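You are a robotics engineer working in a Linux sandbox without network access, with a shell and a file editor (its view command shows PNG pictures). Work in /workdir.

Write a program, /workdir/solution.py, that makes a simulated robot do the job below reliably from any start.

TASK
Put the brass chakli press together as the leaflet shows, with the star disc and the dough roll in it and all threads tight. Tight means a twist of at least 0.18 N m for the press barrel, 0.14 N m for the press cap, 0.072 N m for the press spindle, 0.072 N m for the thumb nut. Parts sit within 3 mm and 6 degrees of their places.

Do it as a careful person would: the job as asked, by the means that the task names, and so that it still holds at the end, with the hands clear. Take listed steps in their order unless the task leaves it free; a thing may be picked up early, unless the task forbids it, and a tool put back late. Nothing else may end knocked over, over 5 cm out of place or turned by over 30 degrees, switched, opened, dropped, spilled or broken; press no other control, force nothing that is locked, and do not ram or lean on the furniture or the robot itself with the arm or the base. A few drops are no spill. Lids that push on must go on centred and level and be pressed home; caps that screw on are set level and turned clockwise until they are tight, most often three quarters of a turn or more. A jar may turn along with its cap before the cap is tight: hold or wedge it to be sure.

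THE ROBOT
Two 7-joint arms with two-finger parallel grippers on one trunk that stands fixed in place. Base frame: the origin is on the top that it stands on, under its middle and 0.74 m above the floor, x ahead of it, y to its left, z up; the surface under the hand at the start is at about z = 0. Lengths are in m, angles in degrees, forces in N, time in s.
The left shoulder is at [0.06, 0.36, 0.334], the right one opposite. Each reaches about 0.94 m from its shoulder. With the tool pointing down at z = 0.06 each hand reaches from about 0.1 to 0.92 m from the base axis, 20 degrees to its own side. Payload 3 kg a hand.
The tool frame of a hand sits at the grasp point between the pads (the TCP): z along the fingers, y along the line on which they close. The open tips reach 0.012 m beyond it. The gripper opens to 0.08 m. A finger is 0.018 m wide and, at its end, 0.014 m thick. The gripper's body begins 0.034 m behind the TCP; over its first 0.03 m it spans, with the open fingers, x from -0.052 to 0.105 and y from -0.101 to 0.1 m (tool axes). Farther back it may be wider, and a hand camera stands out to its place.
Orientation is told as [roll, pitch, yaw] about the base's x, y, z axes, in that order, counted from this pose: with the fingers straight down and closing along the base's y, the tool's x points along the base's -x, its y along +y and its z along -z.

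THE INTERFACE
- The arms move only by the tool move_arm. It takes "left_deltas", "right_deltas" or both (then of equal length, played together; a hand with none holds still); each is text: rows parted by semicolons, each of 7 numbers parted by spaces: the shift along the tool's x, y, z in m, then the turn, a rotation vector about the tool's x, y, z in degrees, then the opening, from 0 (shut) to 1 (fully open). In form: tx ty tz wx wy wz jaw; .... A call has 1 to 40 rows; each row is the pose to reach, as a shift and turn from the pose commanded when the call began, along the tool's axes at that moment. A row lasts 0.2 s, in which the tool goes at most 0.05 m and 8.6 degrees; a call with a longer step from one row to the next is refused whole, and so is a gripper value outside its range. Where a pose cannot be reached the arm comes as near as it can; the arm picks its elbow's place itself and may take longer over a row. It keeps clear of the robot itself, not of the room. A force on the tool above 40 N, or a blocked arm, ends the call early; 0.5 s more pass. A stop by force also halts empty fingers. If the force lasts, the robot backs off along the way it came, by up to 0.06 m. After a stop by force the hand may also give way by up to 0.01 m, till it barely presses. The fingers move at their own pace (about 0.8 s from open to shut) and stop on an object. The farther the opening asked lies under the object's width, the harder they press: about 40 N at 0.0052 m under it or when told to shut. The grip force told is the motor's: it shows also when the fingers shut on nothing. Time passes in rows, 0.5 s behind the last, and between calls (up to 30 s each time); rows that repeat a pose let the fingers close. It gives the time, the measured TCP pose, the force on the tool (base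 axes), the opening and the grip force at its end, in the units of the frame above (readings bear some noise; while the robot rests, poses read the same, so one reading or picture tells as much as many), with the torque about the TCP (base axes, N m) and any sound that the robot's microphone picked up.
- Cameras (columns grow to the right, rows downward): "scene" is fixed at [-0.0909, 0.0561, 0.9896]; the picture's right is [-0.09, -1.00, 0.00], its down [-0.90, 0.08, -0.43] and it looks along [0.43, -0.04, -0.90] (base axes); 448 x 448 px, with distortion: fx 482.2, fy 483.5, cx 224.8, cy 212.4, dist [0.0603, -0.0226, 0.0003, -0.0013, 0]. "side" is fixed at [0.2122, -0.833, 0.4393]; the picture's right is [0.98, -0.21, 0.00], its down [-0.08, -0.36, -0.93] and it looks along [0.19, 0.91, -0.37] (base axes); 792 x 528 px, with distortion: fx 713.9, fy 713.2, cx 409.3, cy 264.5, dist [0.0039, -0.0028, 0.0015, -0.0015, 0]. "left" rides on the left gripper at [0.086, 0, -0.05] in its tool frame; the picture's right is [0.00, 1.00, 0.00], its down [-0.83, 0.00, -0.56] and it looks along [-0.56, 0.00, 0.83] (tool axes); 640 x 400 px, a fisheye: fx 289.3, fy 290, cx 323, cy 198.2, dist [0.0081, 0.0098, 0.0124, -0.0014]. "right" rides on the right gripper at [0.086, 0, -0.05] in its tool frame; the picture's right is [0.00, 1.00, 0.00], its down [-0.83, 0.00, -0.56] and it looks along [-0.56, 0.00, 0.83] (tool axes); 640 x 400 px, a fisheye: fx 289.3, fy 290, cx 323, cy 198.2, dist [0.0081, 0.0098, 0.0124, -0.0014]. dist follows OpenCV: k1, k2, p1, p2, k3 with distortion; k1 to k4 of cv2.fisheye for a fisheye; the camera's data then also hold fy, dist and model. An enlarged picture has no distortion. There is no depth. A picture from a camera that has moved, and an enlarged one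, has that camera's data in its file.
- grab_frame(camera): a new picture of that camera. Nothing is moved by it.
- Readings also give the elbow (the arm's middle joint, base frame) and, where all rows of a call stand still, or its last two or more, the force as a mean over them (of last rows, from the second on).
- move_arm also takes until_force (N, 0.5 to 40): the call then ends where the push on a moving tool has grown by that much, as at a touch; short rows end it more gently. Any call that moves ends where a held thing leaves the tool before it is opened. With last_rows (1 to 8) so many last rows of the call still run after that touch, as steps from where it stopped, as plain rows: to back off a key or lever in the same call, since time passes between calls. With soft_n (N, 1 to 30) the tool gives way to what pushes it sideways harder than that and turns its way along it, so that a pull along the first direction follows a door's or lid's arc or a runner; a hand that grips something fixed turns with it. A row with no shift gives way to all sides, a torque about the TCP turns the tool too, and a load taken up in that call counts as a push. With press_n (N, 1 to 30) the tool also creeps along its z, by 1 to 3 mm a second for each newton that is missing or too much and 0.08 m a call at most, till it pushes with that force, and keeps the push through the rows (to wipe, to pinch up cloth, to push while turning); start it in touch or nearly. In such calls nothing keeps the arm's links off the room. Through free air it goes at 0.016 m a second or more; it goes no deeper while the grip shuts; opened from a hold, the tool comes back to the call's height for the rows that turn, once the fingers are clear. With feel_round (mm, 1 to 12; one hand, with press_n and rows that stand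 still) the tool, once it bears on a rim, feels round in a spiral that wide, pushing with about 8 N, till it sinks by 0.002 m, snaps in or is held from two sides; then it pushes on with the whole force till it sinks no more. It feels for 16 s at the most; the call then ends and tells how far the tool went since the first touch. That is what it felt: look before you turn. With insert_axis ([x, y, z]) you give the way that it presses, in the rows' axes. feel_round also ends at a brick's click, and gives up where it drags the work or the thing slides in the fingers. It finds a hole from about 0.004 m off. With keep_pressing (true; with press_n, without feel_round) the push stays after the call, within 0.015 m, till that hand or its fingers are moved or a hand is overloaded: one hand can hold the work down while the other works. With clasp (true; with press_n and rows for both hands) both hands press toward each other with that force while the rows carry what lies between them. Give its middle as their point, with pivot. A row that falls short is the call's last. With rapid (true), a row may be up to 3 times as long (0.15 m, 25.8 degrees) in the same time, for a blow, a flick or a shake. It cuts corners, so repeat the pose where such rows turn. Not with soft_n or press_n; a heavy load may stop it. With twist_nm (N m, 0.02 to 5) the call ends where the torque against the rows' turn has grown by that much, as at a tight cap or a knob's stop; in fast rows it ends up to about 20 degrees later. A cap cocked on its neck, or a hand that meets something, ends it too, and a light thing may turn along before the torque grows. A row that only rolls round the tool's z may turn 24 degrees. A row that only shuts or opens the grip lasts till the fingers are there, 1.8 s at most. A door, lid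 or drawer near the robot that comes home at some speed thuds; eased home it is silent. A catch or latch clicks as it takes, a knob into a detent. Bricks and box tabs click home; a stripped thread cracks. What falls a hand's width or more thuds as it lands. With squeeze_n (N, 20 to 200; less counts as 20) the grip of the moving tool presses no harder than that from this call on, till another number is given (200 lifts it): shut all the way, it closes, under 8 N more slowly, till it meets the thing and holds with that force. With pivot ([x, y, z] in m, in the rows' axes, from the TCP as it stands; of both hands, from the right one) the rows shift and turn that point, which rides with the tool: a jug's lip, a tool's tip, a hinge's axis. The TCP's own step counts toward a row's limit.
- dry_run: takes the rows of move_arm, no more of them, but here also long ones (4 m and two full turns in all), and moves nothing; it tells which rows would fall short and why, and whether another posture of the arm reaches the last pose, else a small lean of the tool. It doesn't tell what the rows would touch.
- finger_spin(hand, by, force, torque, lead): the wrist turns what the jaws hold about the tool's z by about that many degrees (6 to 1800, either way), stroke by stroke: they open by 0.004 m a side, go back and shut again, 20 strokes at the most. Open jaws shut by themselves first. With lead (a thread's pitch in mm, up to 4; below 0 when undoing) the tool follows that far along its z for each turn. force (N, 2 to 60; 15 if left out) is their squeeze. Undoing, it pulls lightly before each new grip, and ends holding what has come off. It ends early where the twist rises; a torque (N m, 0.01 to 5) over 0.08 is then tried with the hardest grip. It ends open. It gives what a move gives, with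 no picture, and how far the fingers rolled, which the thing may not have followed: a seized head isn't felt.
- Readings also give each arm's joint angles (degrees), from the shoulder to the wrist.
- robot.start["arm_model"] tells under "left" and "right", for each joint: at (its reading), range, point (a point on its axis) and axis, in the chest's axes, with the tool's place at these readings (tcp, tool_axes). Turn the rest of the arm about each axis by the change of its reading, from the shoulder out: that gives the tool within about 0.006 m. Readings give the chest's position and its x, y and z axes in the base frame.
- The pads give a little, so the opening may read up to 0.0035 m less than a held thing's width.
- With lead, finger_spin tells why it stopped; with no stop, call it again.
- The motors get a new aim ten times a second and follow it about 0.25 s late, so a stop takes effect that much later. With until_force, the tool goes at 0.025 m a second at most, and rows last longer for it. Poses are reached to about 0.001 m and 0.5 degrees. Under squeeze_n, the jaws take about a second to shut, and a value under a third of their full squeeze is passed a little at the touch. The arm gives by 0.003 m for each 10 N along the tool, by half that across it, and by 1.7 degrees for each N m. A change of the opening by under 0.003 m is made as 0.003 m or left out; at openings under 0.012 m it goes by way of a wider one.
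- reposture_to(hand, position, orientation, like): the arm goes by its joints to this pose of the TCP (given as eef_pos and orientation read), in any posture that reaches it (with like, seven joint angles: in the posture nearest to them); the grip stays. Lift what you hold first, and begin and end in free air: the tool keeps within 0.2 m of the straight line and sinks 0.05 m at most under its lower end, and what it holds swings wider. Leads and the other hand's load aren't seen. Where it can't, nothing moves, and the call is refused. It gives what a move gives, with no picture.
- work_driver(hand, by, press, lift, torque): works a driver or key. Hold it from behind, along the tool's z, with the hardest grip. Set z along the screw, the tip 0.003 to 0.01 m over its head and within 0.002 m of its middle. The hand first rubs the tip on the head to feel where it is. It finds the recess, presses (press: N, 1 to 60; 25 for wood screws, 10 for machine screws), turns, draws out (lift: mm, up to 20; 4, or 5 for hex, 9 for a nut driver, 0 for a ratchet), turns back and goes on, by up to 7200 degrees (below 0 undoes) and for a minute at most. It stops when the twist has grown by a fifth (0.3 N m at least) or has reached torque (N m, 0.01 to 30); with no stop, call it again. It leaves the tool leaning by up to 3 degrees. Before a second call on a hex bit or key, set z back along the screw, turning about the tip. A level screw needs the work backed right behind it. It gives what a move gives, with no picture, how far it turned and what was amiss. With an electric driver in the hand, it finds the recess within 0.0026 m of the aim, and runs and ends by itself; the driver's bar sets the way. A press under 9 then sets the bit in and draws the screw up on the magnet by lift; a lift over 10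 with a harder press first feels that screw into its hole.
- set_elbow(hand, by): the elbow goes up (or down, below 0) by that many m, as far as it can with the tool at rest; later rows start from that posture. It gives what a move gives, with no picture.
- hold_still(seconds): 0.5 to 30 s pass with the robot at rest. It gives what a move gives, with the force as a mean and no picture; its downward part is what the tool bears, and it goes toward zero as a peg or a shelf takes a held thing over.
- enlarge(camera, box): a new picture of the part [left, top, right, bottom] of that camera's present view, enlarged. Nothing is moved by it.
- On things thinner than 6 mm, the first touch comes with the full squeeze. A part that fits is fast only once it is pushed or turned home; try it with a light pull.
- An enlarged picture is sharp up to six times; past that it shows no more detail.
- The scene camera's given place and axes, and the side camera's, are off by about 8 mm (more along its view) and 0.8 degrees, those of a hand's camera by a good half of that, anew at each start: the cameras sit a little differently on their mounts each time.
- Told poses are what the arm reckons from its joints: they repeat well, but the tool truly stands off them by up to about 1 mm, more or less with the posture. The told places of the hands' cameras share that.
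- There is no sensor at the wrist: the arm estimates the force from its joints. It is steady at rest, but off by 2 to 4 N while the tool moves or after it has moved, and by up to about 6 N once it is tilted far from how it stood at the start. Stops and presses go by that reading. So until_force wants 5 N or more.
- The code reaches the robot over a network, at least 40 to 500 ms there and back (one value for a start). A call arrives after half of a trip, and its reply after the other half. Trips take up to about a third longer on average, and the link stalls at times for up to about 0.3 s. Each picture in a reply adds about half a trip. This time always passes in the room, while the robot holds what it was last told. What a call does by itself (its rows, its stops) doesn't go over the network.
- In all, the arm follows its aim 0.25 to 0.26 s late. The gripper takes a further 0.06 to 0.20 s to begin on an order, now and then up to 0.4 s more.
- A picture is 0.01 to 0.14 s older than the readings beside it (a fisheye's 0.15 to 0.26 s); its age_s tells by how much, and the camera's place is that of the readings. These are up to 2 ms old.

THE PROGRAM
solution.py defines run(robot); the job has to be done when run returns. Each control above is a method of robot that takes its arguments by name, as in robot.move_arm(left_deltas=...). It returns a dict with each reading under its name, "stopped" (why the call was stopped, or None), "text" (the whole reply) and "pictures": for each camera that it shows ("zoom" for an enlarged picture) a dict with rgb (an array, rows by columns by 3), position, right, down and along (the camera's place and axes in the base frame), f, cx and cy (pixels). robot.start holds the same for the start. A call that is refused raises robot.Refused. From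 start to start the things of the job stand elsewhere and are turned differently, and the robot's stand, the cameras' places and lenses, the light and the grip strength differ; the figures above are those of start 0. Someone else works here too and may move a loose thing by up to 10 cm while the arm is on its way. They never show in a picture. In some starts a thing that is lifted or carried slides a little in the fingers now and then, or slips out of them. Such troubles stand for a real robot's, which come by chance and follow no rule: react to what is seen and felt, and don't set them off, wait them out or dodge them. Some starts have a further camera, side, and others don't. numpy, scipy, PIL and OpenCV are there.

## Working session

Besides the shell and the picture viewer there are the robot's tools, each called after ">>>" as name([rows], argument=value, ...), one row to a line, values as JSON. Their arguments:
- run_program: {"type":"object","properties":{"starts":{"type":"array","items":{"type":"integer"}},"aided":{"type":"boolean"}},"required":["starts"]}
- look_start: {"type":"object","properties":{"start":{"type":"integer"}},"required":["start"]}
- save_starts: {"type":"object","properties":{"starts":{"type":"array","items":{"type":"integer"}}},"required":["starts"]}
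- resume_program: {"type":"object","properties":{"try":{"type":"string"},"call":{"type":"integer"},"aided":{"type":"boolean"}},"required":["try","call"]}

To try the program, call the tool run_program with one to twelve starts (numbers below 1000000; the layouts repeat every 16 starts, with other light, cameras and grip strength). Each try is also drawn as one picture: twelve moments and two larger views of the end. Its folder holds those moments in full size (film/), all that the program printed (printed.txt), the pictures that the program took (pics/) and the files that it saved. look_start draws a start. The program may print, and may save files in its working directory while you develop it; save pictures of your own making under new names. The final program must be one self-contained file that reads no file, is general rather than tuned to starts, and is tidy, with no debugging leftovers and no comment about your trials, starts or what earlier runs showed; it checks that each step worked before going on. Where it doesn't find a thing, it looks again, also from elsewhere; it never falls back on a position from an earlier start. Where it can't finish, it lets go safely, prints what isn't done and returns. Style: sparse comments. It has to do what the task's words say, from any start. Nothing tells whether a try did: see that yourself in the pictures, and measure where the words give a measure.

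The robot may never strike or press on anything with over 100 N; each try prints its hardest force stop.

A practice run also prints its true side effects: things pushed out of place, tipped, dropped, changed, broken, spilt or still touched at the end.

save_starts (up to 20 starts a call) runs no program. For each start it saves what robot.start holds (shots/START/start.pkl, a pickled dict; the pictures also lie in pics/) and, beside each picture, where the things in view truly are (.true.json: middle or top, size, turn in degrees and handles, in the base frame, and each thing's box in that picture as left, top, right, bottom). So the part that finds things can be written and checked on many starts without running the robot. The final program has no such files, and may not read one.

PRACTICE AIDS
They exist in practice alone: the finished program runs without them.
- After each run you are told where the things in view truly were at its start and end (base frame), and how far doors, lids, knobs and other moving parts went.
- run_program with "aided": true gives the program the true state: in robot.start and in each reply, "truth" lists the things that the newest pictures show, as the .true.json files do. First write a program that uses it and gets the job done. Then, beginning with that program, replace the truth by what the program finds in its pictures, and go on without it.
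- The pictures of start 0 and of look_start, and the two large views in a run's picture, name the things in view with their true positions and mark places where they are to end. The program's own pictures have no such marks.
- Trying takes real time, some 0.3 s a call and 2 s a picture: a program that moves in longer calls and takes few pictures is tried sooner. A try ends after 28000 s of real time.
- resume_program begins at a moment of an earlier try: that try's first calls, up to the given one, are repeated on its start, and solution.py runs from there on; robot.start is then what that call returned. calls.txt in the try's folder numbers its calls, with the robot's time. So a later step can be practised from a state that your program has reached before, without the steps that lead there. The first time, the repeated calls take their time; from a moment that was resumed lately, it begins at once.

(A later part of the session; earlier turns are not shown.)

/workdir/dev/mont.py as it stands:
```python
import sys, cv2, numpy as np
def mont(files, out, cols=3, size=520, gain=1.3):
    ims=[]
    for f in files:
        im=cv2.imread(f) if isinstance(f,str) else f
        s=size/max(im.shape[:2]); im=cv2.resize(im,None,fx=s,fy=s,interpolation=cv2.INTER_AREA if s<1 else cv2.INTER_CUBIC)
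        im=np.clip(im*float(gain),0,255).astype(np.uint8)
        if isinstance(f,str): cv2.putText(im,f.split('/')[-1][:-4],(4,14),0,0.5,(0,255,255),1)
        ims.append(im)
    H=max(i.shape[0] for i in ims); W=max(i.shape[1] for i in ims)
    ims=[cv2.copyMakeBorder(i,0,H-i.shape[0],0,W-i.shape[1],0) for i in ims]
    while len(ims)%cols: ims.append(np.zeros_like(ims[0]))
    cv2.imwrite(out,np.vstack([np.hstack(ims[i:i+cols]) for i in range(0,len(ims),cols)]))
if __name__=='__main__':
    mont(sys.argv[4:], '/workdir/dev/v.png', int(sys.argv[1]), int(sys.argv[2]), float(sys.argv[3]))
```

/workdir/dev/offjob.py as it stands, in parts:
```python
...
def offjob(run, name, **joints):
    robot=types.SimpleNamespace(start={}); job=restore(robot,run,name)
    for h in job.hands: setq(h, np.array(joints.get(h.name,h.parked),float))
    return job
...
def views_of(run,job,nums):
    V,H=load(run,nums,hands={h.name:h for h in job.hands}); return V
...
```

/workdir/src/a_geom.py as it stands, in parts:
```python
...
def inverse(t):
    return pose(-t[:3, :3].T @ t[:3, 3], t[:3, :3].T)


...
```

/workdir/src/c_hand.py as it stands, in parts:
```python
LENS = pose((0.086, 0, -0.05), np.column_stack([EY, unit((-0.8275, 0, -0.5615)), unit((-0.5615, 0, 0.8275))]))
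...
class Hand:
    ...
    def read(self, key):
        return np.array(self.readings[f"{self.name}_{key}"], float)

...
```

```bash
cd /workdir && cat src/i_job.py dev/dbg.py dev/e5.py dev/mk.sh dev/lg.sh dev/ed.py dev/offjob.py dev/t11.py; ls runs
```

```text
# ---------------------------------------------------------------- the job

LOOSE = (DISC, BARREL, DOUGH, PISTON, CAP, SPINDLE, CRANK, NUT)
SURVEY_EYES = ((0.33, 0.42, 0.44), (0.5, 0.22, 0.44), (0.3, 0.02, 0.44))
ON_TABLE = ((0.02, 0.02, 0.0003), 0.05)


def spot_ring(views, low, high):
    """The likeliest place of the empty ring in each view, with a score."""
    found = []
    for view in views:
        plan = Plan([view], low, high, 3 * MM)
        found += plan.peaks([plan.match(RING, np.eye(4), [0.007], "brass", 0.006)], [np.eye(4)], 1, 0.03)
    return found


def variants(thing):
    """Other ways in which a part could lie and look much the same from afar."""
    shape, foot = thing.shape, thing.points[:, 2].min()
    if shape in (NUT, CRANK):
        rests = [(rest, yaw) for rest in shape.rests()
                 for yaw in ([0] if shape.turned and abs(rest[2, 2]) > 0.99 else range(0, 360, 60 if shape.turned else 180))]
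        base = shift(*thing.middle[:2], foot) @ turn(EZ, heading(thing.where))
        return [thing] + [Thing(shape, base @ turn(EZ, yaw) @ rest) for rest, yaw in rests]
    return [thing]


class Job:
    def __init__(self, robot):
        readings = dict(robot.start)
        self.hands = [Hand(robot, name, readings) for name in HANDS]
        self.hands[0].other, self.hands[1].other = self.hands[::-1]
        self.room = Room(self.hands)
        self.busy = None

    # ---- getting to know the table

    def clear_the_view(self):
        for hand in self.hands:
            hand.opening = FULL_GAP
            hand.move(shift(z=max(0.0, 0.38 - hand.tool[2, 3])) @ hand.tool, pace=0.04)
        for hand in sorted(self.hands, key=lambda h: -h.side * h.tool[1, 3]):
            self.room.drive(hand, hand.parked)

    def survey(self, hand, wide=None):
        views, target = [], (0.3, hand.side * 0.22, 0)
        for x, y, z in SURVEY_EYES:
            self.room.travel(hand, self.room.vantage(hand, [np.array((x, hand.side * y, z))], target))
            hand.rest()
            views.append(hand.look(target, 0.25))
            if wide is not None:
                wide.append(hand.look(target, 1.0))
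        return views

    def calibrate(self, hand, far):
        """Learns how the camera sits on the hand from views of the ring."""
        seen = spot_ring(far, (0.1, -0.3), (0.46, 0.36))
        if not seen:
            raise Trouble("the ring is not in sight")
        place, views = max(seen, key=lambda s: s[0])[1][:3, 3], []
        for height in (0.25, 0.135):
            postures, cost = self.room.postures(hand, [[pointing_down(place + (0, 0, height), -hand.side * 90)]])
            if not np.isfinite(cost[0]):
                raise Trouble(f"the {hand.name} hand cannot get over the ring")
            for roll in (-90, 0, 90)[::1 if not views else -1]:
                self.room.travel(hand, np.append(postures[0, 0, :6], hand.arm.easy[6] + roll))
                hand.rest()
                views.append(hand.look(place + (0, 0, 0.007), 0.05))
            seen = [where[:3, 3] for score, where in spot_ring(views, place[:2] - 0.06, place[:2] + 0.06) if score > 0.6]
            if len(seen) < len(views):
                raise Trouble("the ring is not where it was")
            place = np.mean(seen, axis=0)
        hand.mount = np.eye(4)
        ring = fit(Thing(RING, pose(place)), views, np.r_[12 * MM, COARSE], ON_TABLE, 0.15 * MM, calibrate=True)
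        ring = fit(Thing(RING_FACE, ring.where), views, FINE[2:], ON_TABLE, 0.15 * MM, calibrate=True)
        if ring.quality < 0.55:
            raise Trouble("the views of the ring do not agree")
        return Thing(RING, ring.where, ring.quality)

    def take_stock(self, views, shapes):
        room = self.room
        plan = Plan(views, (0.07, -0.5), (0.56, 0.56), 2.5 * MM)
        found = [c for shape in shapes for c in candidates(plan, shape, room.leaflet, room.boards)]
        chosen = choose(found, [*shapes, DISC, DISC], room.press)
        discs = sorted((t for t in chosen if t.shape is DISC), key=lambda t: -open_centre(t, views))
        for k, disc in enumerate(discs):
            if k or open_centre(disc, views) < 0.4:
                disc.shape = SPARE
        room.things = [tidy_frame(t) for t in chosen]

    def get_to_know(self):
        room, near, wide = self.room, [], []
        self.clear_the_view()
        for hand in self.hands:
            views = self.survey(hand, wide)
            learn_colours(hand, views)
            room.press = [self.calibrate(hand, views)]
            near += views
            self.busy = hand
        room.leaflet, room.boards = find_furniture(wide)
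        self.take_stock(near, LOOSE)
        for thing in room.things:
            foot = shift(*thing.where[:2, 3], BOARD.height)
            if thing.shape in (DISC, SPARE) and thing.where[2, 3] > 0.017:
                room.stands.append(Thing(PEDESTAL, foot))
            if thing.shape is SPINDLE and lean(thing.where) < 10:
                room.stands.append(Thing(HOLDER, foot))

    # ---- taking things

    def known(self, shape):
        for thing in self.room.things:
            if thing.shape is shape:
                return thing
        raise Trouble(f"the {shape.name} has not been found")

    def note(self, thing):
        self.room.things = [t for t in self.room.things if t.shape is not thing.shape] + [thing]
        return thing

    def circle(self, hand, poses, points, margin, swing=100):
        """Two views from one of the tool poses, with the wrist rolled between them."""
        room = self.room
        paths = np.array([[p @ turn(EZ, roll) for roll in (0, swing / 2, swing)] for p in poses])
        near = room.tool_clearance(paths.reshape(-1, 4, 4), hand.opening, hand.load).reshape(-1, 3).min(axis=1)
        paths = paths[near > 0.012]
        if len(paths):
            postures, cost = room.postures(hand, paths, hand.joints)
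            cost = cost + 20 * (paths[:, 0, 2, 3] - paths[:, 0, 2, 3].min())
        if not len(paths) or not np.isfinite(cost.min()):
            raise Trouble(f"the {hand.name} hand cannot get to look from close by")
        self.busy, views = hand, []
        for posture in postures[cost.argmin(), [0, 2]]:
            room.travel(hand, posture)
            hand.rest()
            views.append(room.look(hand, points(), margin))
        return views

    def inspect(self, hand, thing):
        poses = [pointing_down((*thing.middle[:2], thing.top + rise), yaw)
                 for rise in (0.07, 0.12, 0.2) for yaw in range(0, 360, 40)]
        views = self.circle(hand, poses, lambda: thing.points[::5], 0.022)
        fits = [judge(fit(t, views, np.r_[COARSE, FINE[4:]], (0.01, 20)), views) for t in variants(thing)]
        best = max(fits, key=lambda t: t.quality)
        if best.quality < 0.3:
            raise Trouble(f"the {thing.shape.name} is not where it was")
        if best.shape is BARREL and bead_lead(best, views) < 1:
            best = flipped(best)
        return self.note(tidy_frame(best)), views

    def plan_pick(self, thing, hands):
        """A working grip if the part stands fit for one, else a plan to right it."""
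        if lean(thing.where) < 35:
            picks = clear_picks(self.room, thing, WORKING_GRIPS[thing.shape])
            picks = reachable_picks(self.room, thing, picks[:24], hands, self.busy)
            if picks:
                return thing, picks[0], None, None
        return plan_righting(self.room, thing, hands, self.busy)

    def pick_up(self, thing, pick, views):
        room, hand, shape = self.room, pick.hand, thing.shape
        hand.jaws(pick.opening)
        room.travel(hand, pick.postures[0])
        self.busy = hand
        hand.rest()
        view = room.look(hand, thing.points[::5], 0.012)
        again = fit(thing, [view], FINE, (0.002, 1))
        if again.quality < 0.3 or norm(again.middle - thing.middle) > 0.003:
            raise Trouble(f"the {shape.name} is not where it was")
        thing = fit(thing, [view, *views[-2:]], FINE[2:], (0.002, 2))
        if hand.creep(thing.where @ pick.grip.where):
            hand.move(hand.tool @ shift(z=-APPROACH))
            raise Trouble(f"the hand met something on its way to the {shape.name}")
        hand.jaws(pick.grip.width - 0.0025 if shape is DOUGH else 0)
        hand.rest()
        if abs(hand.gap - pick.grip.width + 0.001) > 0.004:
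            hand.jaws(pick.opening)
            hand.move(hand.tool @ shift(z=-APPROACH))
            raise Trouble(f"the {shape.name} was missed")
        hand.load = thing.moved(inverse(hand.tool))
        hand.load.where[1, 3] -= apply(hand.load.where, pick.grip.where[:3, 3])[1]
        room.things = [t for t in room.things if t.shape is not shape]
        hand.move(shift(z=0.012) @ hand.tool, pace=0.006)
        hand.move(shift(z=0.058) @ hand.tool, pace=0.015)

    def measure_load(self, hand, views):
        views = [v.from_tool() for v in views]
        load = fit(hand.load, views, np.r_[COARSE[1:4], FINE[1:]], ((0.004, 0.001, 0.004), (0.7, 5, 0.7)), 0.05 * MM)
        if load.quality < 0.25:
            raise Trouble(f"the {load.shape.name} is not in the hand as it was")
        hand.load = load

    def let_go(self, hand, spare=0.014):
        thing = hand.load.moved(hand.tool)
        hand.jaws(hand.gap + spare)
        hand.load = None
        return thing

    def set_down(self, hand, place, postures):
        room, shape = self.room, hand.load.shape
        room.travel(hand, postures[0])
        hand.rest()
        self.measure_load(hand, [room.look(hand, hand.load.moved(hand.tool).points[::5], 0.012)])
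        hand.creep(shift(z=0.6 * MM) @ place @ inverse(hand.load.where), 6.0)
        thing = self.let_go(hand)
        hand.move(hand.tool @ shift(z=-APPROACH), pace=0.015)
        axis = thing.where[:3, 2]
        upright = thing.turned(np.cross(axis, EZ), angle(axis, EZ) * (axis[2] > 0.7))
        self.note(tidy_frame(upright.moved(shift(z=ground(room.boards, thing.middle) - upright.points[:, 2].min()))))

    def fetch(self, shape):
        """Ends with the part lifted in a working grip."""
        for _ in range(4):
            hand = self.plan_pick(self.known(shape), self.hands)[1].hand
            hand.jaws(FULL_GAP)
            thing, views = self.inspect(hand, self.known(shape))
            thing, pick, place, postures = self.plan_pick(thing, self.hands)
            if pick.hand is not hand:
                pick.hand.jaws(FULL_GAP)
                thing, views = self.inspect(pick.hand, thing)
                thing, pick, place, postures = self.plan_pick(thing, [pick.hand])
            self.pick_up(thing, pick, views)
            if place is None:
                return pick.hand
            self.set_down(pick.hand, place, postures)
        raise Trouble(f"the {shape.name} will not stand upright")

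    # ---- building

    def press_top(self):
        """The upper part of what is built so far, as one thing whose origin lies on the table."""
        press = self.room.press
        outer = [t for t in press if t.shape in (RING, BARREL, CAP, SPINDLE)]
        top = outer[-1]
        if len(outer) == 1:
            return Thing(RING if len(press) == 1 else FULL_RING, top.where)
        return Thing(stack([(t.shape, t.where[2, 3]) for t in outer]), shift(*top.where[:2, 3]))

    def holding(self, hand, foot, yaw):
        """The tool pose that holds the load upright with its foot at a point."""
        local = inverse(hand.load.where)
        return pose(foot) @ turn(EZ, yaw - heading(local @ pose(axes=TOOL_DOWN))) @ local

    def place_press(self, seen):
        for part in self.room.press:
            part.where[:2, 3] = seen.where[:2, 3]

    def aim(self, hand):
        """Brings the load over the press and measures both."""
        press, load = self.press_top(), hand.load
        depth = load.points[:, 2].max() - LENS[2, 3]
        radius = norm(load.shape.points[:, :2][load.shape.points[:, 2] < 0.02]).max() if load.shape.turned else 0.012
        rise = np.clip(depth * ((0.086 + 0.033) / (0.086 - radius) - 1), 0.04, 0.11)
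        poses = [self.holding(hand, (*press.where[:2, 3], press.top + rise), yaw) for yaw in range(0, 360, 20)]
        upper = press.points[press.points[:, 2] > press.top - 0.04][::5]
        views = self.circle(hand, poses, lambda: np.vstack([upper, hand.load.moved(hand.tool).points[::5]]), 0.012, 120)
        self.measure_load(hand, views)
        seen = fit(press, views, np.r_[COARSE, FINE[3:]], ((0.01, 0.01, 0.001), 0.05), 0.15 * MM)
        if seen.quality < 0.3:
            raise Trouble("the press is not where it was")
        self.place_press(seen)
        return seen

    def lower(self, hand, height, yaw=None, force=8.0):
        yaw = heading(hand.tool @ pose(axes=TOOL_DOWN)) if yaw is None else yaw
        return hand.creep(self.holding(hand, (*self.room.press[-1].where[:2, 3], height), yaw), force)


# ---- development helpers (not part of the final program)
import pickle, time, os, sys
np.set_printoptions(precision=4, suppress=True, linewidth=220)
TRUTH = {}
CALLS = [0]
VIEWS = [0]
_call = Hand.call
def _logged(self, control, **a):
    CALLS[0] += 1
    try:
        r = _call(self, control, **a)
    except Trouble as e:
        log('   #%d %s REFUSED %s' % (CALLS[0], control, e)); raise
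    for t in r.get('truth', []): TRUTH[t['name']] = t
    if control not in ('enlarge', 'dry_run'):
        opts = {k: v for k, v in a.items() if not k.endswith('deltas') and k not in ('hand', 'position', 'orientation', 'like')}
        last = [v.split('; ') for k, v in a.items() if k.endswith('deltas')]
        last = '%d rows to %s' % (len(last[0]), ' '.join('%g' % round(float(x), 4 if i < 3 else 2) for i, x in enumerate(last[0][-1].split()))) if last else ''
        log('   #%d %s %s %s -> %s' % (CALLS[0], control, last, opts or '', state(self, r)), quiet=True)
    elif control == 'dry_run':
        log('   #%d dry_run %s' % (CALLS[0], r['text']), quiet=True)
    return r
Hand.call = _logged
_STD = ('eef_pos', 'orientation', 'contact_force', 'wrist_torque', 'finger_gap', 'grip_force', 'joint angles', 'elbow', 'mean force')
def state(h, r=None):
    L = h.readings; n = h.name
    extra = {k: v for k, v in (r or {}).items() if not k.endswith(_STD) and not k.startswith('chest') and 'joints allow' not in k and k not in ('time', 'text', 'truth', 'pictures', 'stopped')}
    return '%s t%.1f p%s o%s F%s Tz%.2f gap%.4f g%.0f q%s %s %s' % (n[0], L['time'], L[n+'_eef_pos'], L[n+'_orientation'], L[n+'_contact_force'], h.roll_torque, h.gap, L[n+'_grip_force'], [round(a) for a in L[n+'_joint angles']], ('STOP ' + L['stopped']) if L['stopped'] else '', extra or '')
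def log(*a, quiet=True):
    with open('log.txt', 'a') as f: print(*a, file=f)
    if not quiet: print(*a)
_look = Hand.look
def _saved_look(self, *a, **k):
    v = _look(self, *a, **k); VIEWS[0] += 1; v.number = VIEWS[0]
    pickle.dump(dict(rgb=cv2.imencode('.png', v.rgb)[1], told=v.told, f=v.f, centre=v.centre, hand=self.name, mount=self.mount, tool=v.tool, gap=v.gap, shades=v.shades, others=[(t.shape.name, t.where) for t in v.others], colours=self.colours, joints=self.joints, truth=dict(TRUTH), call=CALLS[0]), open('v%03d.pkl' % VIEWS[0], 'wb'))
    log('   #%d view %d' % (CALLS[0], VIEWS[0]))
    return v
Hand.look = _saved_look
def truth(name):
    return [t for n, t in TRUTH.items() if name in n and 'board' not in n and 'leaflet' not in n][0]
def make_hands(robot):
    for t in robot.start.get('truth', []): TRUTH[t['name']] = t
    readings = dict(robot.start)
    L, R = Hand(robot, 'left', readings), Hand(robot, 'right', readings)
    L.other, R.other = R, L
    return L, R
def best_q(h, T):
    q, s = h.arm.postures([T]); i = s[0].argmin()
    return q[0, i] if np.isfinite(s[0, i]) else None
SHAPES = {s.name: s for s in (RING, DISC, SPARE, BARREL, DOUGH, PISTON, CAP, SPINDLE, CRANK, NUT, BOARD, HOLDER, PEDESTAL, LEAFLET)}
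def desc(t):
    return '%-10s foot %s lean %.1f axis %s head %.1f q %.2f' % (t.shape.name, np.round(t.where[:3, 3]*1000, 1), lean(t.where), np.round(t.where[:3, 2], 3), heading(t.where), t.quality)
def _pack(t): return None if t is None else (t.shape.name, t.where.copy(), t.quality)
def _unpack(p): return None if p is None else Thing(SHAPES[p[0]], p[1], p[2])
def checkpoint(job, name):
    job.hands[0].rest(); r = job.room
    d = dict(call=CALLS[0], views=VIEWS[0], busy=job.busy and job.busy.name, leaflet=_pack(r.leaflet), truth=dict(TRUTH),
             lists={k: [_pack(t) for t in getattr(r, k)] for k in ('boards', 'stands', 'things', 'press')},
             extra={k: v for k, v in vars(job).items() if k not in ('hands', 'room', 'busy')},
             hands=[dict(mount=h.mount, colours=h.colours, opening=h.opening, load=_pack(h.load), parked=h.parked, arm=vars(h.arm), lens=h.lens, picture_size=h.picture_size, side=h.side) for h in job.hands])
    pickle.dump(d, open('state_%s.pkl' % name, 'wb')); log('CHECKPOINT', name, 'call', CALLS[0], 't', job.hands[0].readings['time'], quiet=False)
def restore(robot, run, name):
    d = pickle.load(open('/workdir/runs/%s/state_%s.pkl' % (run, name), 'rb'))
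    job = Job.__new__(Job); readings = dict(robot.start); job.hands = []
    for n, hd in zip(HANDS, d['hands']):
        h = Hand.__new__(Hand); vars(h).update(hd); h.robot, h.name, h.readings, h.load = robot, n, readings, _unpack(hd['load'])
        arm = Kinematics.__new__(Kinematics); vars(arm).update(hd['arm']); h.arm = arm; job.hands.append(h)
    job.hands[0].other, job.hands[1].other = job.hands[::-1]
    job.room = Room(job.hands); job.room.leaflet = _unpack(d['leaflet']); vars(job).update(d['extra'])
    for k, v in d['lists'].items(): setattr(job.room, k, [_unpack(p) for p in v])
    job.busy = job.hands[HANDS.index(d['busy'])]; CALLS[0], VIEWS[0] = d['call'], d['views']; TRUTH.update(d['truth'])
    return job
def _trace(cls, name):
    f = getattr(cls, name)
    def g(self, *a, **k):
        t0 = time.process_time(); log('>> %s %s' % (name, ' '.join(getattr(getattr(x, 'shape', None), 'name', '') or getattr(x, 'name', '') for x in a)))
        try: r = f(self, *a, **k)
        except Trouble as e: log('<< %s TROUBLE %s' % (name, e)); raise
        out = [x for x in (r if isinstance(r, tuple) else (r,)) if isinstance(x, (Thing, Pick))]
        if name == 'measure_load': out = [a[0].load]
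        if name == 'take_stock': out = self.room.things
        log('<< %s %.1fs %s' % (name, time.process_time()-t0, ('\n      ' if len(out) > 2 else ' | ').join(desc(x) if isinstance(x, Thing) else 'pick %s cost %.1f around %d slant %d open %.0f' % (x.hand.name, x.cost, x.grip.around, x.grip.slant, x.opening*1000) for x in out)))
        return r
    setattr(cls, name, g)
for _n in [n for n, f in vars(Job).items() if callable(f) and n not in ('__init__', 'known', 'note', 'holding', 'press_top', 'place_press', 'circle')]: _trace(Job, _n)
_fit = fit
def fit(thing, views, *a, **k):
    r = _fit(thing, views, *a, **k)
    if sys._getframe(1).f_code.co_name not in ('refit', 'find_furniture', '<genexpr>', '<listcomp>'): log('      fit(%s) %s' % (sys._getframe(1).f_code.co_name, desc(r)))
    return r
def run(robot):
    for t in robot.start.get('truth', []): TRUTH[t['name']] = t
    job = Job(robot); job.get_to_know(); checkpoint(job, 'known')
    room = job.room
    h = job.fetch(DISC); job.aim(h); checkpoint(job, 'disc_aimed')
    log('touch', job.lower(h, 0.0165)); room.look(h, room.press[0].points, 0.015)
    job.let_go(h, 0.008); h.move(shift(z=0.07) @ h.tool)
    room.press.append(Thing(DISC, room.press[0].where @ shift(z=0.003))); h.rest(); room.look(h, room.press[0].points, 0.015)
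    checkpoint(job, 'disc')
    h = job.fetch(BARREL); job.aim(h); checkpoint(job, 'barrel_aimed')
#!/bin/bash
cd /workdir; cat src/*.py dev/dbg.py "$@" > solution.py; python3 -m py_compile solution.py && date
#!/bin/bash
# lg.sh RUN [from-pattern] : compact log
sed -n "/${2:-.}/,\$p" /workdir/runs/$1/log.txt | sed "s/{'head pan, tilt': [^]]*\]}\?//; s/hold_still  {'seconds': 0.5}/rest/; s/move_arm //" | grep -v "^>>\| rest -> \| view [0-9]*$" | cut -c1-${3:-200}
def sub(f, a, b, n=1):
    f='/workdir/'+f; s=open(f).read(); assert a in s, (f,a); open(f,'w').write(s.replace(a,b,n))
def cut(f, a, b, new):
    f='/workdir/'+f; s=open(f).read(); i=s.index(a); j=s.index(b,i) if b else len(s); open(f,'w').write(s[:i]+new+s[j:])
exec(open('/workdir/dev/off.py').read())
import os; os.chdir('/tmp')
exec(open('/workdir/dev/dbg.py').read().replace("def desc(t)","def desc_(t)"))
def offjob(run, name, **joints):
    robot=types.SimpleNamespace(start={}); job=restore(robot,run,name)
    for h in job.hands: setq(h, np.array(joints.get(h.name,h.parked),float))
    return job
def setq(h,q):
    T=h.arm.forward(q)[0]; h.readings.update({h.name+'_joint angles':q,h.name+'_eef_pos':T[:3,3],h.name+'_orientation':Rotation.from_matrix(T[:3,:3]@TOOL_DOWN).as_euler('xyz',degrees=True),h.name+'_finger_gap':h.opening})
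def views_of(run,job,nums):
    V,H=load(run,nums,hands={h.name:h for h in job.hands}); return V
def show(ims,cols=2,size=800): mont(ims,'/workdir/dev/v.png',cols,size,1.0)
exec(open('/workdir/dev/offjob.py').read())
job=offjob('008_start12','disc',right=[42,0,-5,156,0,24,57]); R=job.hands[1]; room=job.room; R.opening=0.08
Q=np.linspace(R.joints,R.parked,12); print(R.parked); print(room.tool_clearance(R.arm.forward(Q),0.08)); print(room.arm_clearance(R,Q)); print(R.arm.forward(Q)[:,:3,3].T)
job=offjob('008_start12','disc_aimed'); R=job.hands[1]
V=views_of('008_start12',job,[28,29,32,33]); vs=[v.from_tool() for v in V[:2]]
ims=[draw(v,[R.load],scale=3)[700:1700,400:1500] for v in vs]
b=fit(job.known(BARREL),V[2:],np.r_[COARSE,FINE[4:]],(0.01,20)); print(desc(b))
ims+=[draw(v,[b],scale=2) for v in V[2:]]
show(ims,2,900)
002_start4
003_start4
004_start12
005_start0
005_start1
005_start5
005_start8
006_start0
006_start1
006_start12
006_start5
006_start8
006_start9
007_start12
008_start12
008_start9
```

```bash
cd /workdir && cat dev/off.py && cat > dev/t12.py <<'EOF'
exec(open('/workdir/dev/offjob.py').read())
job=offjob('008_start12','disc_aimed'); R=job.hands[1]
V=views_of('008_start12',job,[26,27,28,29])
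for v in V:
    print(v.hand.name, v.rgb.shape, v.f, v.centre, v.gap); print(inverse(v.tool)@v.told)
    print(inverse(LENS)@inverse(v.tool)@v.told)
EOF
python3 dev/t12.py; dev/lg.sh 008_start12 ">> fetch" 220 | head -70
```

```text
# offline helpers: load the sources and saved views
import glob, pickle, time, sys, types
for _f in sorted(glob.glob('/workdir/src/*.py')): exec(compile(open(_f).read(), _f, 'exec'))
sys.path.insert(0, '/workdir/dev')
from mont import mont
np.set_printoptions(precision=4, suppress=True, linewidth=220)
SHAPES = {s.name: s for s in (RING, DISC, SPARE, BARREL, DOUGH, PISTON, CAP, SPINDLE, CRANK, NUT, BOARD, HOLDER, PEDESTAL, LEAFLET)}
class FakeHand:
    def __init__(s, name): s.name = name; s.mount = np.eye(4); s.bias = 0.0
def load(run, numbers=None, hands=None, mounts=False):
    hands = hands or {h: FakeHand(h) for h in HANDS}; out = []
    files = sorted(glob.glob(f'/workdir/runs/{run}/v[0-9]*.pkl')) if numbers is None else [f'/workdir/runs/{run}/v{n:03d}.pkl' for n in numbers]
    for f in files:
        d = pickle.load(open(f, 'rb'))
        if mounts: hands[d['hand']].mount = d['mount']; hands[d['hand']].colours = d.get('colours')
        v = View(cv2.imdecode(d['rgb'], 1), d['told'], d['f'], d['centre'], hands[d['hand']], d['tool'], d['gap'], d['shades'], [Thing(SHAPES[n], w) for n, w in d.get('others', [])])
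        v.truth = d['truth']; v.joints = d['joints']; out.append(v)
    return out, hands
def tr(v, name):
    return [t for n, t in v.truth.items() if name in n and (('board' not in n and 'leaflet' not in n) or name in ('disc board', 'crank board', 'press leaflet'))][0]
def draw(v, things, edges=True, crop=None, scale=1, gain=1.4):
    im = cv2.resize(np.clip(v.rgb[:, :, ::-1]*gain, 0, 255).astype(np.uint8), None, fx=scale, fy=scale, interpolation=cv2.INTER_CUBIC)
    for t in things:
        X, px, n = outline(t.shape, t.where, v, v.camera, 200, masks(v, t.shape))
        if not len(X): continue
        for p in px: cv2.circle(im, tuple(np.int32(((p+0.5)*scale-0.5)*8)), 4, (255, 255, 0), -1, cv2.LINE_AA, 3)
        if edges:
            e, c = find_edges(v, 'crank' if t.shape is CRANK else t.shape.tint, px, n, 6)
            for p, k in zip(px+e[:, None]*n, c):
                if k > 0.2: cv2.circle(im, tuple(np.int32(((p+0.5)*scale-0.5)*8)), 4, (255, 0, 255), -1, cv2.LINE_AA, 3)
    return im
def add_columns(V):
    col = np.array([(0.06, y, z, 0.078) for y in (0.36, -0.36) for z in np.arange(0, 0.36, 0.04)])
    for v in V: v.shades = np.vstack([v.shades, col])
def desc(t):
    return '%-10s mid %s lean %.1f axis %s head %.1f q %.2f' % (t.shape.name, np.round(t.middle*1000, 1), lean(t.where), np.round(t.where[:3, 2], 3), heading(t.where), t.quality)
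right (640, 640, 3) 1065.9 [356.8 333.2] 0.0801
[[-0.0019 -0.8261 -0.5635  0.0861]
 [ 1.     -0.0024  0.0002  0.0011]
 [-0.0015 -0.5635  0.8261 -0.05  ]
 [ 0.      0.      0.      1.    ]]
[[ 1.     -0.0024  0.0002  0.0011]
 [ 0.0024  1.      0.0024 -0.0001]
 [-0.0002 -0.0024  1.     -0.    ]
 [ 0.      0.      0.      1.    ]]
right (640, 640, 3) 1282.5 [363.1 272.8] 0.064
[[-0.0024 -0.8266 -0.5628  0.0852]
 [ 1.     -0.0015 -0.002   0.0005]
 [ 0.0008 -0.5628  0.8266 -0.0499]
 [ 0.      0.      0.      1.    ]]
[[ 1.     -0.0015 -0.002   0.0005]
 [ 0.0015  1.      0.0016  0.0006]
 [ 0.002  -0.0016  1.      0.0005]
 [ 0.      0.      0.      1.    ]]
right (640, 640, 3) 707.4 [356.4 200.5] 0.0471
[[-0.0022 -0.8264 -0.5631  0.085 ]
 [ 1.     -0.0011 -0.0024  0.0007]
 [ 0.0013 -0.5631  0.8264 -0.0501]
 [ 0.      0.      0.      1.    ]]
[[ 1.     -0.0011 -0.0024  0.0007]
 [ 0.0011  1.      0.0019  0.0008]
 [ 0.0024 -0.0019  1.      0.0005]
 [ 0.      0.      0.      1.    ]]
right (640, 640, 3) 707.4 [356.4 199.2] 0.0471
[[-0.0018 -0.8268 -0.5624  0.0871]
 [ 1.     -0.0018 -0.0007  0.0008]
 [-0.0004 -0.5624  0.8268 -0.0494]
 [ 0.      0.      0.      1.    ]]
[[ 1.     -0.0018 -0.0007  0.0008]
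 [ 0.0018  1.      0.0011 -0.0012]
 [ 0.0007 -0.0011  1.     -0.0001]
 [ 0.      0.      0.      1.    ]]
<< plan_pick 0.2s star disc  foot [364.8 248.   21.1] lean 2.2 axis [0.02  0.033 0.999] head -0.0 q 1.00 | pick right cost 0.5 around 60 slant 0 open 64
   #85 1 rows to 0 0 0 0 0 0 1 {'squeeze_n': 200} -> r t108.6 p[0.2853, 0.0321, 0.1349] o[0.1, 0.1, -162.1] F[0.1, 0.0, 0.4] Tz-0.17 gap0.0801 g0 q[33, 6, 26, 147, -6, 28, -134]  
   #86 reposture_to   -> l t109.5 p[0.2495, 0.5601, 0.4998] o[0.1, 0.0, -20.2] F[0.6, 0.4, -0.7] Tz0.04 gap0.0801 g0 q[-29, -52, -10, 136, -8, 95, -56]  
   #87 reposture_to   -> r t111.8 p[0.3647, 0.2485, 0.0939] o[0.1, -0.1, 160.0] F[1.5, -1.5, -1.3] Tz-0.18 gap0.0801 g0 q[51, 42, 15, 96, -14, 45, -89]  
   #90 reposture_to   -> l t114.1 p[0.2495, 0.5601, 0.4998] o[0.1, 0.0, -20.2] F[0.2, 1.1, -0.8] Tz0.06 gap0.0801 g0 q[-29, -52, -10, 136, -8, 95, -56]  
   #91 reposture_to   -> r t117.1 p[0.3646, 0.2477, 0.094] o[0.0, 0.1, 60.0] F[0.2, -0.4, -0.5] Tz-0.11 gap0.0801 g0 q[66, 40, -2, 96, 2, 44, 2]  
      fit(inspect) star disc  foot [363.5 245.7  22.4] lean 0.3 axis [ 0.002 -0.006  1.   ] head 1.0 q 0.98
<< inspect 0.3s star disc  foot [363.5 245.7  22.4] lean 0.3 axis [ 0.002 -0.006  1.   ] head 0.0 q 0.98
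<< plan_pick 0.2s star disc  foot [363.5 245.7  22.4] lean 0.3 axis [ 0.002 -0.006  1.   ] head 0.0 q 0.98 | pick right cost 0.4 around 120 slant 0 open 64
   #94 1 rows to 0 0 0 0 0 0 0.8 {'squeeze_n': 200} -> r t119.7 p[0.3645, 0.2477, 0.0941] o[0.0, 0.2, 60.1] F[0.4, -0.7, -0.6] Tz-0.09 gap0.0640 g0 q[66, 40, -2, 96, 2, 44, 2]  
   #95 reposture_to   -> l t120.6 p[0.2495, 0.56, 0.4998] o[0.1, 0.0, -20.2] F[0.1, 1.0, -0.7] Tz0.06 gap0.0801 g0 q[-29, -52, -10, 136, -8, 95, -56]  
   #96 reposture_to   -> r t122.7 p[0.3636, 0.2458, 0.0827] o[0.2, -0.3, 120.0] F[1.1, -1.3, -0.4] Tz-0.09 gap0.0640 g0 q[55, 42, 10, 96, -9, 43, -51]  
      fit(pick_up) star disc  foot [363.9 245.5  22.6] lean 0.2 axis [ 0.002 -0.002  1.   ] head 0.0 q 0.97
      fit(pick_up) star disc  foot [363.6 245.7  22.5] lean 0.3 axis [ 0.002 -0.005  1.   ] head -0.1 q 0.99
   #99 9 rows to 0.0003 -0.0001 0.0413 0.22 0 -0 0.8 {'until_force': 8.0} -> r t126.6 p[0.3638, 0.2457, 0.0411] o[-0.3, -0.1, 119.9] F[0.1, 0.2, -1.1] Tz-0.21 gap0.0640 g0 q[55, 46, 9, 95, -10, 39, -50]  
   #100 3 rows to -0 0.0001 0.0056 -0.28 -0.2 -0 0.8 {'until_force': 8.0} -> r t127.9 p[0.3634, 0.2454, 0.0354] o[0.0, -0.5, 119.9] F[0.6, -0.8, -1.0] Tz-0.22 gap0.0640 g0 q[55, 47, 9, 95, -10, 38, -51]  
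   #101 2 rows to -0.0001 -0.0003 0.0029 0.02 0.2 -0 0.8 {'until_force': 8.0} -> r t128.9 p[0.3634, 0.2455, 0.0329] o[0.0, -0.5, 119.9] F[0.4, -0.7, -0.4] Tz-0.16 gap0.0640 g0 q[55, 47, 9, 95, -10, 38, -51]  
   #102 1 rows to 0 0 0 0 0 0 0 {'squeeze_n': 200} -> r t130.6 p[0.3635, 0.2454, 0.0329] o[0.0, -0.5, 119.9] F[0.3, -0.7, -0.4] Tz-0.15 gap0.0471 g44 q[55, 47, 9, 95, -10, 38, -51]  
   #104 3 rows to -0.0001 0 -0.012 0 0 0 0  -> r t133.0 p[0.3642, 0.2456, 0.0446] o[0.0, -0.5, 119.9] F[1.0, -0.8, -1.5] Tz-0.08 gap0.0471 g45 q[55, 46, 10, 96, -10, 39, -51]  
   #105 4 rows to -0.0005 0 -0.058 0 0 0 0  -> r t134.4 p[0.3644, 0.2454, 0.1032] o[0.0, -0.5, 119.9] F[0.9, -0.8, -1.4] Tz0.00 gap0.0471 g45 q[54, 40, 11, 97, -9, 44, -51]  
<< pick_up 0.1s 
<< fetch 0.8s 
   #106 reposture_to   -> l t135.3 p[0.2495, 0.5601, 0.4998] o[0.1, 0.0, -20.2] F[0.2, 1.1, -0.7] Tz0.07 gap0.0801 g0 q[-29, -52, -10, 136, -8, 95, -56]  
   #107 reposture_to   -> r t137.5 p[0.2841, 0.0312, 0.0802] o[0.2, -0.4, 119.9] F[0.0, -0.1, -0.7] Tz0.07 gap0.0471 g44 q[42, 14, 16, 146, -10, 20, -52]  
   #110 reposture_to   -> l t139.7 p[0.2495, 0.56, 0.4998] o[0.1, 0.0, -20.2] F[0.2, 1.0, -0.7] Tz0.07 gap0.0801 g0 q[-29, -52, -10, 136, -8, 95, -56]  
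   #111 reposture_to   -> r t143.1 p[0.2833, 0.031, 0.0803] o[0.3, 0.3, 0.2] F[0.8, -1.1, -0.4] Tz-0.02 gap0.0471 g45 q[64, 14, -3, 147, 3, 20, 58]  
      fit(measure_load) star disc  foot [-0.7  0.5 12.4] lean 177.7 axis [-0.039 -0.004 -0.999] head -60.0 q 0.49
<< measure_load 0.1s star disc  foot [-0.7  0.5 12.4] lean 177.7 axis [-0.039 -0.004 -0.999] head -60.0 q 0.49
      fit(aim) ring       foot [283.7  31.5  -0.4] lean 0.0 axis [ 0. -0.  1.] head 0.0 q 0.92
<< aim 0.3s ring       foot [283.7  31.5  -0.4] lean 0.0 axis [ 0. -0.  1.] head 0.0 q 0.92
CHECKPOINT disc_aimed call 114 t 145.7
   #115 9 rows to 0.0005 -0.0002 0.0423 0.53 -2.56 -0 0 {'until_force': 8.0} -> r t148.1 p[0.2833, 0.0313, 0.0372] o[-0.2, -2.1, 0.2] F[0.3, -0.3, -1.7] Tz0.01 gap0.0471 g45 q[66, 22, -5, 146, 0, 12, 62]  
   #116 3 rows to 0.0007 -0.0002 0.0053 0.03 -0.16 0 0 {'until_force': 8.0} -> r t149.3 p[0.2829, 0.0314, 0.0324] o[-0.6, -2.7, 0.2] F[0.5, -0.3, -1.2] Tz0.01 gap0.0471 g45 q[68, 22, -6, 145, -1, 12, 63]  
   #117 3 rows to 0.0006 -0.0004 0.0035 -0.37 0.44 -0 0 {'until_force': 8.0} -> r t150.6 p[0.282, 0.0309, 0.0286] o[-0.2, -2.1, 0.2] F[0.2, -0.2, -1.7] Tz-0.07 gap0.0471 g44 q[66, 23, -5, 145, 0, 11, 62]  
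<< lower 0.0s 
touch False
   #119 1 rows to 0 0 0 0 0 0 0.69 {'squeeze_n': 200} -> r t152.3 p[0.2819, 0.0309, 0.0286] o[-0.2, -2.1, 0.2] F[0.2, -0.2, -1.4] Tz-0.07 gap0.0550 g0 q[66, 23, -5, 145, 0, 11, 62]  
<< let_go 0.0s star disc  foot [283.2  31.4  16.2] lean 0.2 axis [ 0.003 -0.     1.   ] head -119.8 q 0.49
   #120 3 rows to -0.0026 -0.0002 -0.0699 0 0 0 0.69  -> r t153.5 p[0.2826, 0.0304, 0.0992] o[-0.1, -2.2, 0.2] F[-0.2, -0.9, -0.5] Tz-0.02 gap0.0550 g0 q[68, 10, -7, 148, -2, 21, 63]  
CHECKPOINT disc call 123 t 156.0
<< plan_pick 0.9s barrel     foot [ 354.9 -153.1   34.4] lean 89.8 axis [0.651 0.759 0.003] head -130.6 q 0.75 | pick right cost 1.0 around 180 slant -45 open 66
   #124 1 rows to 0 0 0 0 0 0 1 {'squeeze_n': 200} -> r t158.1 p[0.2826, 0.0306, 0.0988] o[-0.2, -2.2, 0.2] F[-0.3, -0.6, -0.8] Tz-0.02 gap0.0801 g0 q[68, 10, -7, 148, -2, 21, 63]  
   #125 reposture_to   -> l t159.1 p[0.2495, 0.5601, 0.4998] o[0.1, 0.0, -20.2] F[0.0, 1.0, -0.6] Tz0.06 gap0.0801 g0 q[-29, -52, -10, 136, -8, 95, -56]  
   #126 reposture_to   -> r t162.4 p[0.3837, -0.1188, 0.13] o[-0.2, 0.0, 79.8] F[0.2, -0.6, -0.4] Tz-0.17 gap0.0801 g0 q[45, -1, -8, 156, 0, 25, -43]  
   #129 reposture_to   -> l t164.6 p[0.2495, 0.56, 0.4998] o[0.1, 0.0, -20.2] F[0.1, 1.1, -0.7] Tz0.06 gap0.0801 g0 q[-29, -52, -10, 136, -8, 95, -56]  
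   #130 reposture_to   -> r t167.8 p[0.3843, -0.1191, 0.1298] o[0.1, -0.1, -19.9] F[1.6, -0.3, -1.4] Tz0.01 gap0.0801 g0 q[42, 0, -5, 156, 0, 24, 57]  
      fit(inspect) barrel     foot [ 357.5 -154.1   31.8] lean 89.2 axis [0.645 0.764 0.015] head -62.0 q 0.49
<< inspect 0.3s barrel     foot [415.5 -85.3  33.1] lean 90.8 axis [-0.645 -0.764 -0.015] head -130.2 q 0.49
<< plan_pick 0.8s barrel     foot [415.5 -85.3  33.1] lean 90.8 axis [-0.645 -0.764 -0.015] head -130.2 q 0.49 | pick left cost 2.9 around 180 slant -60 open 66
   #133 1 rows to 0 0 0 0 0 0 1 {'squeeze_n': 200} -> l t170.9 p[0.2495, 0.5601, 0.4998] o[0.1, 0.0, -20.2] F[0.1, 1.1, -0.7] Tz0.07 gap0.0801 g0 q[-29, -52, -10, 136, -8, 95, -56]  
<< inspect TROUBLE no clear way for the right arm
<< fetch TROUBLE no clear way for the right arm
```

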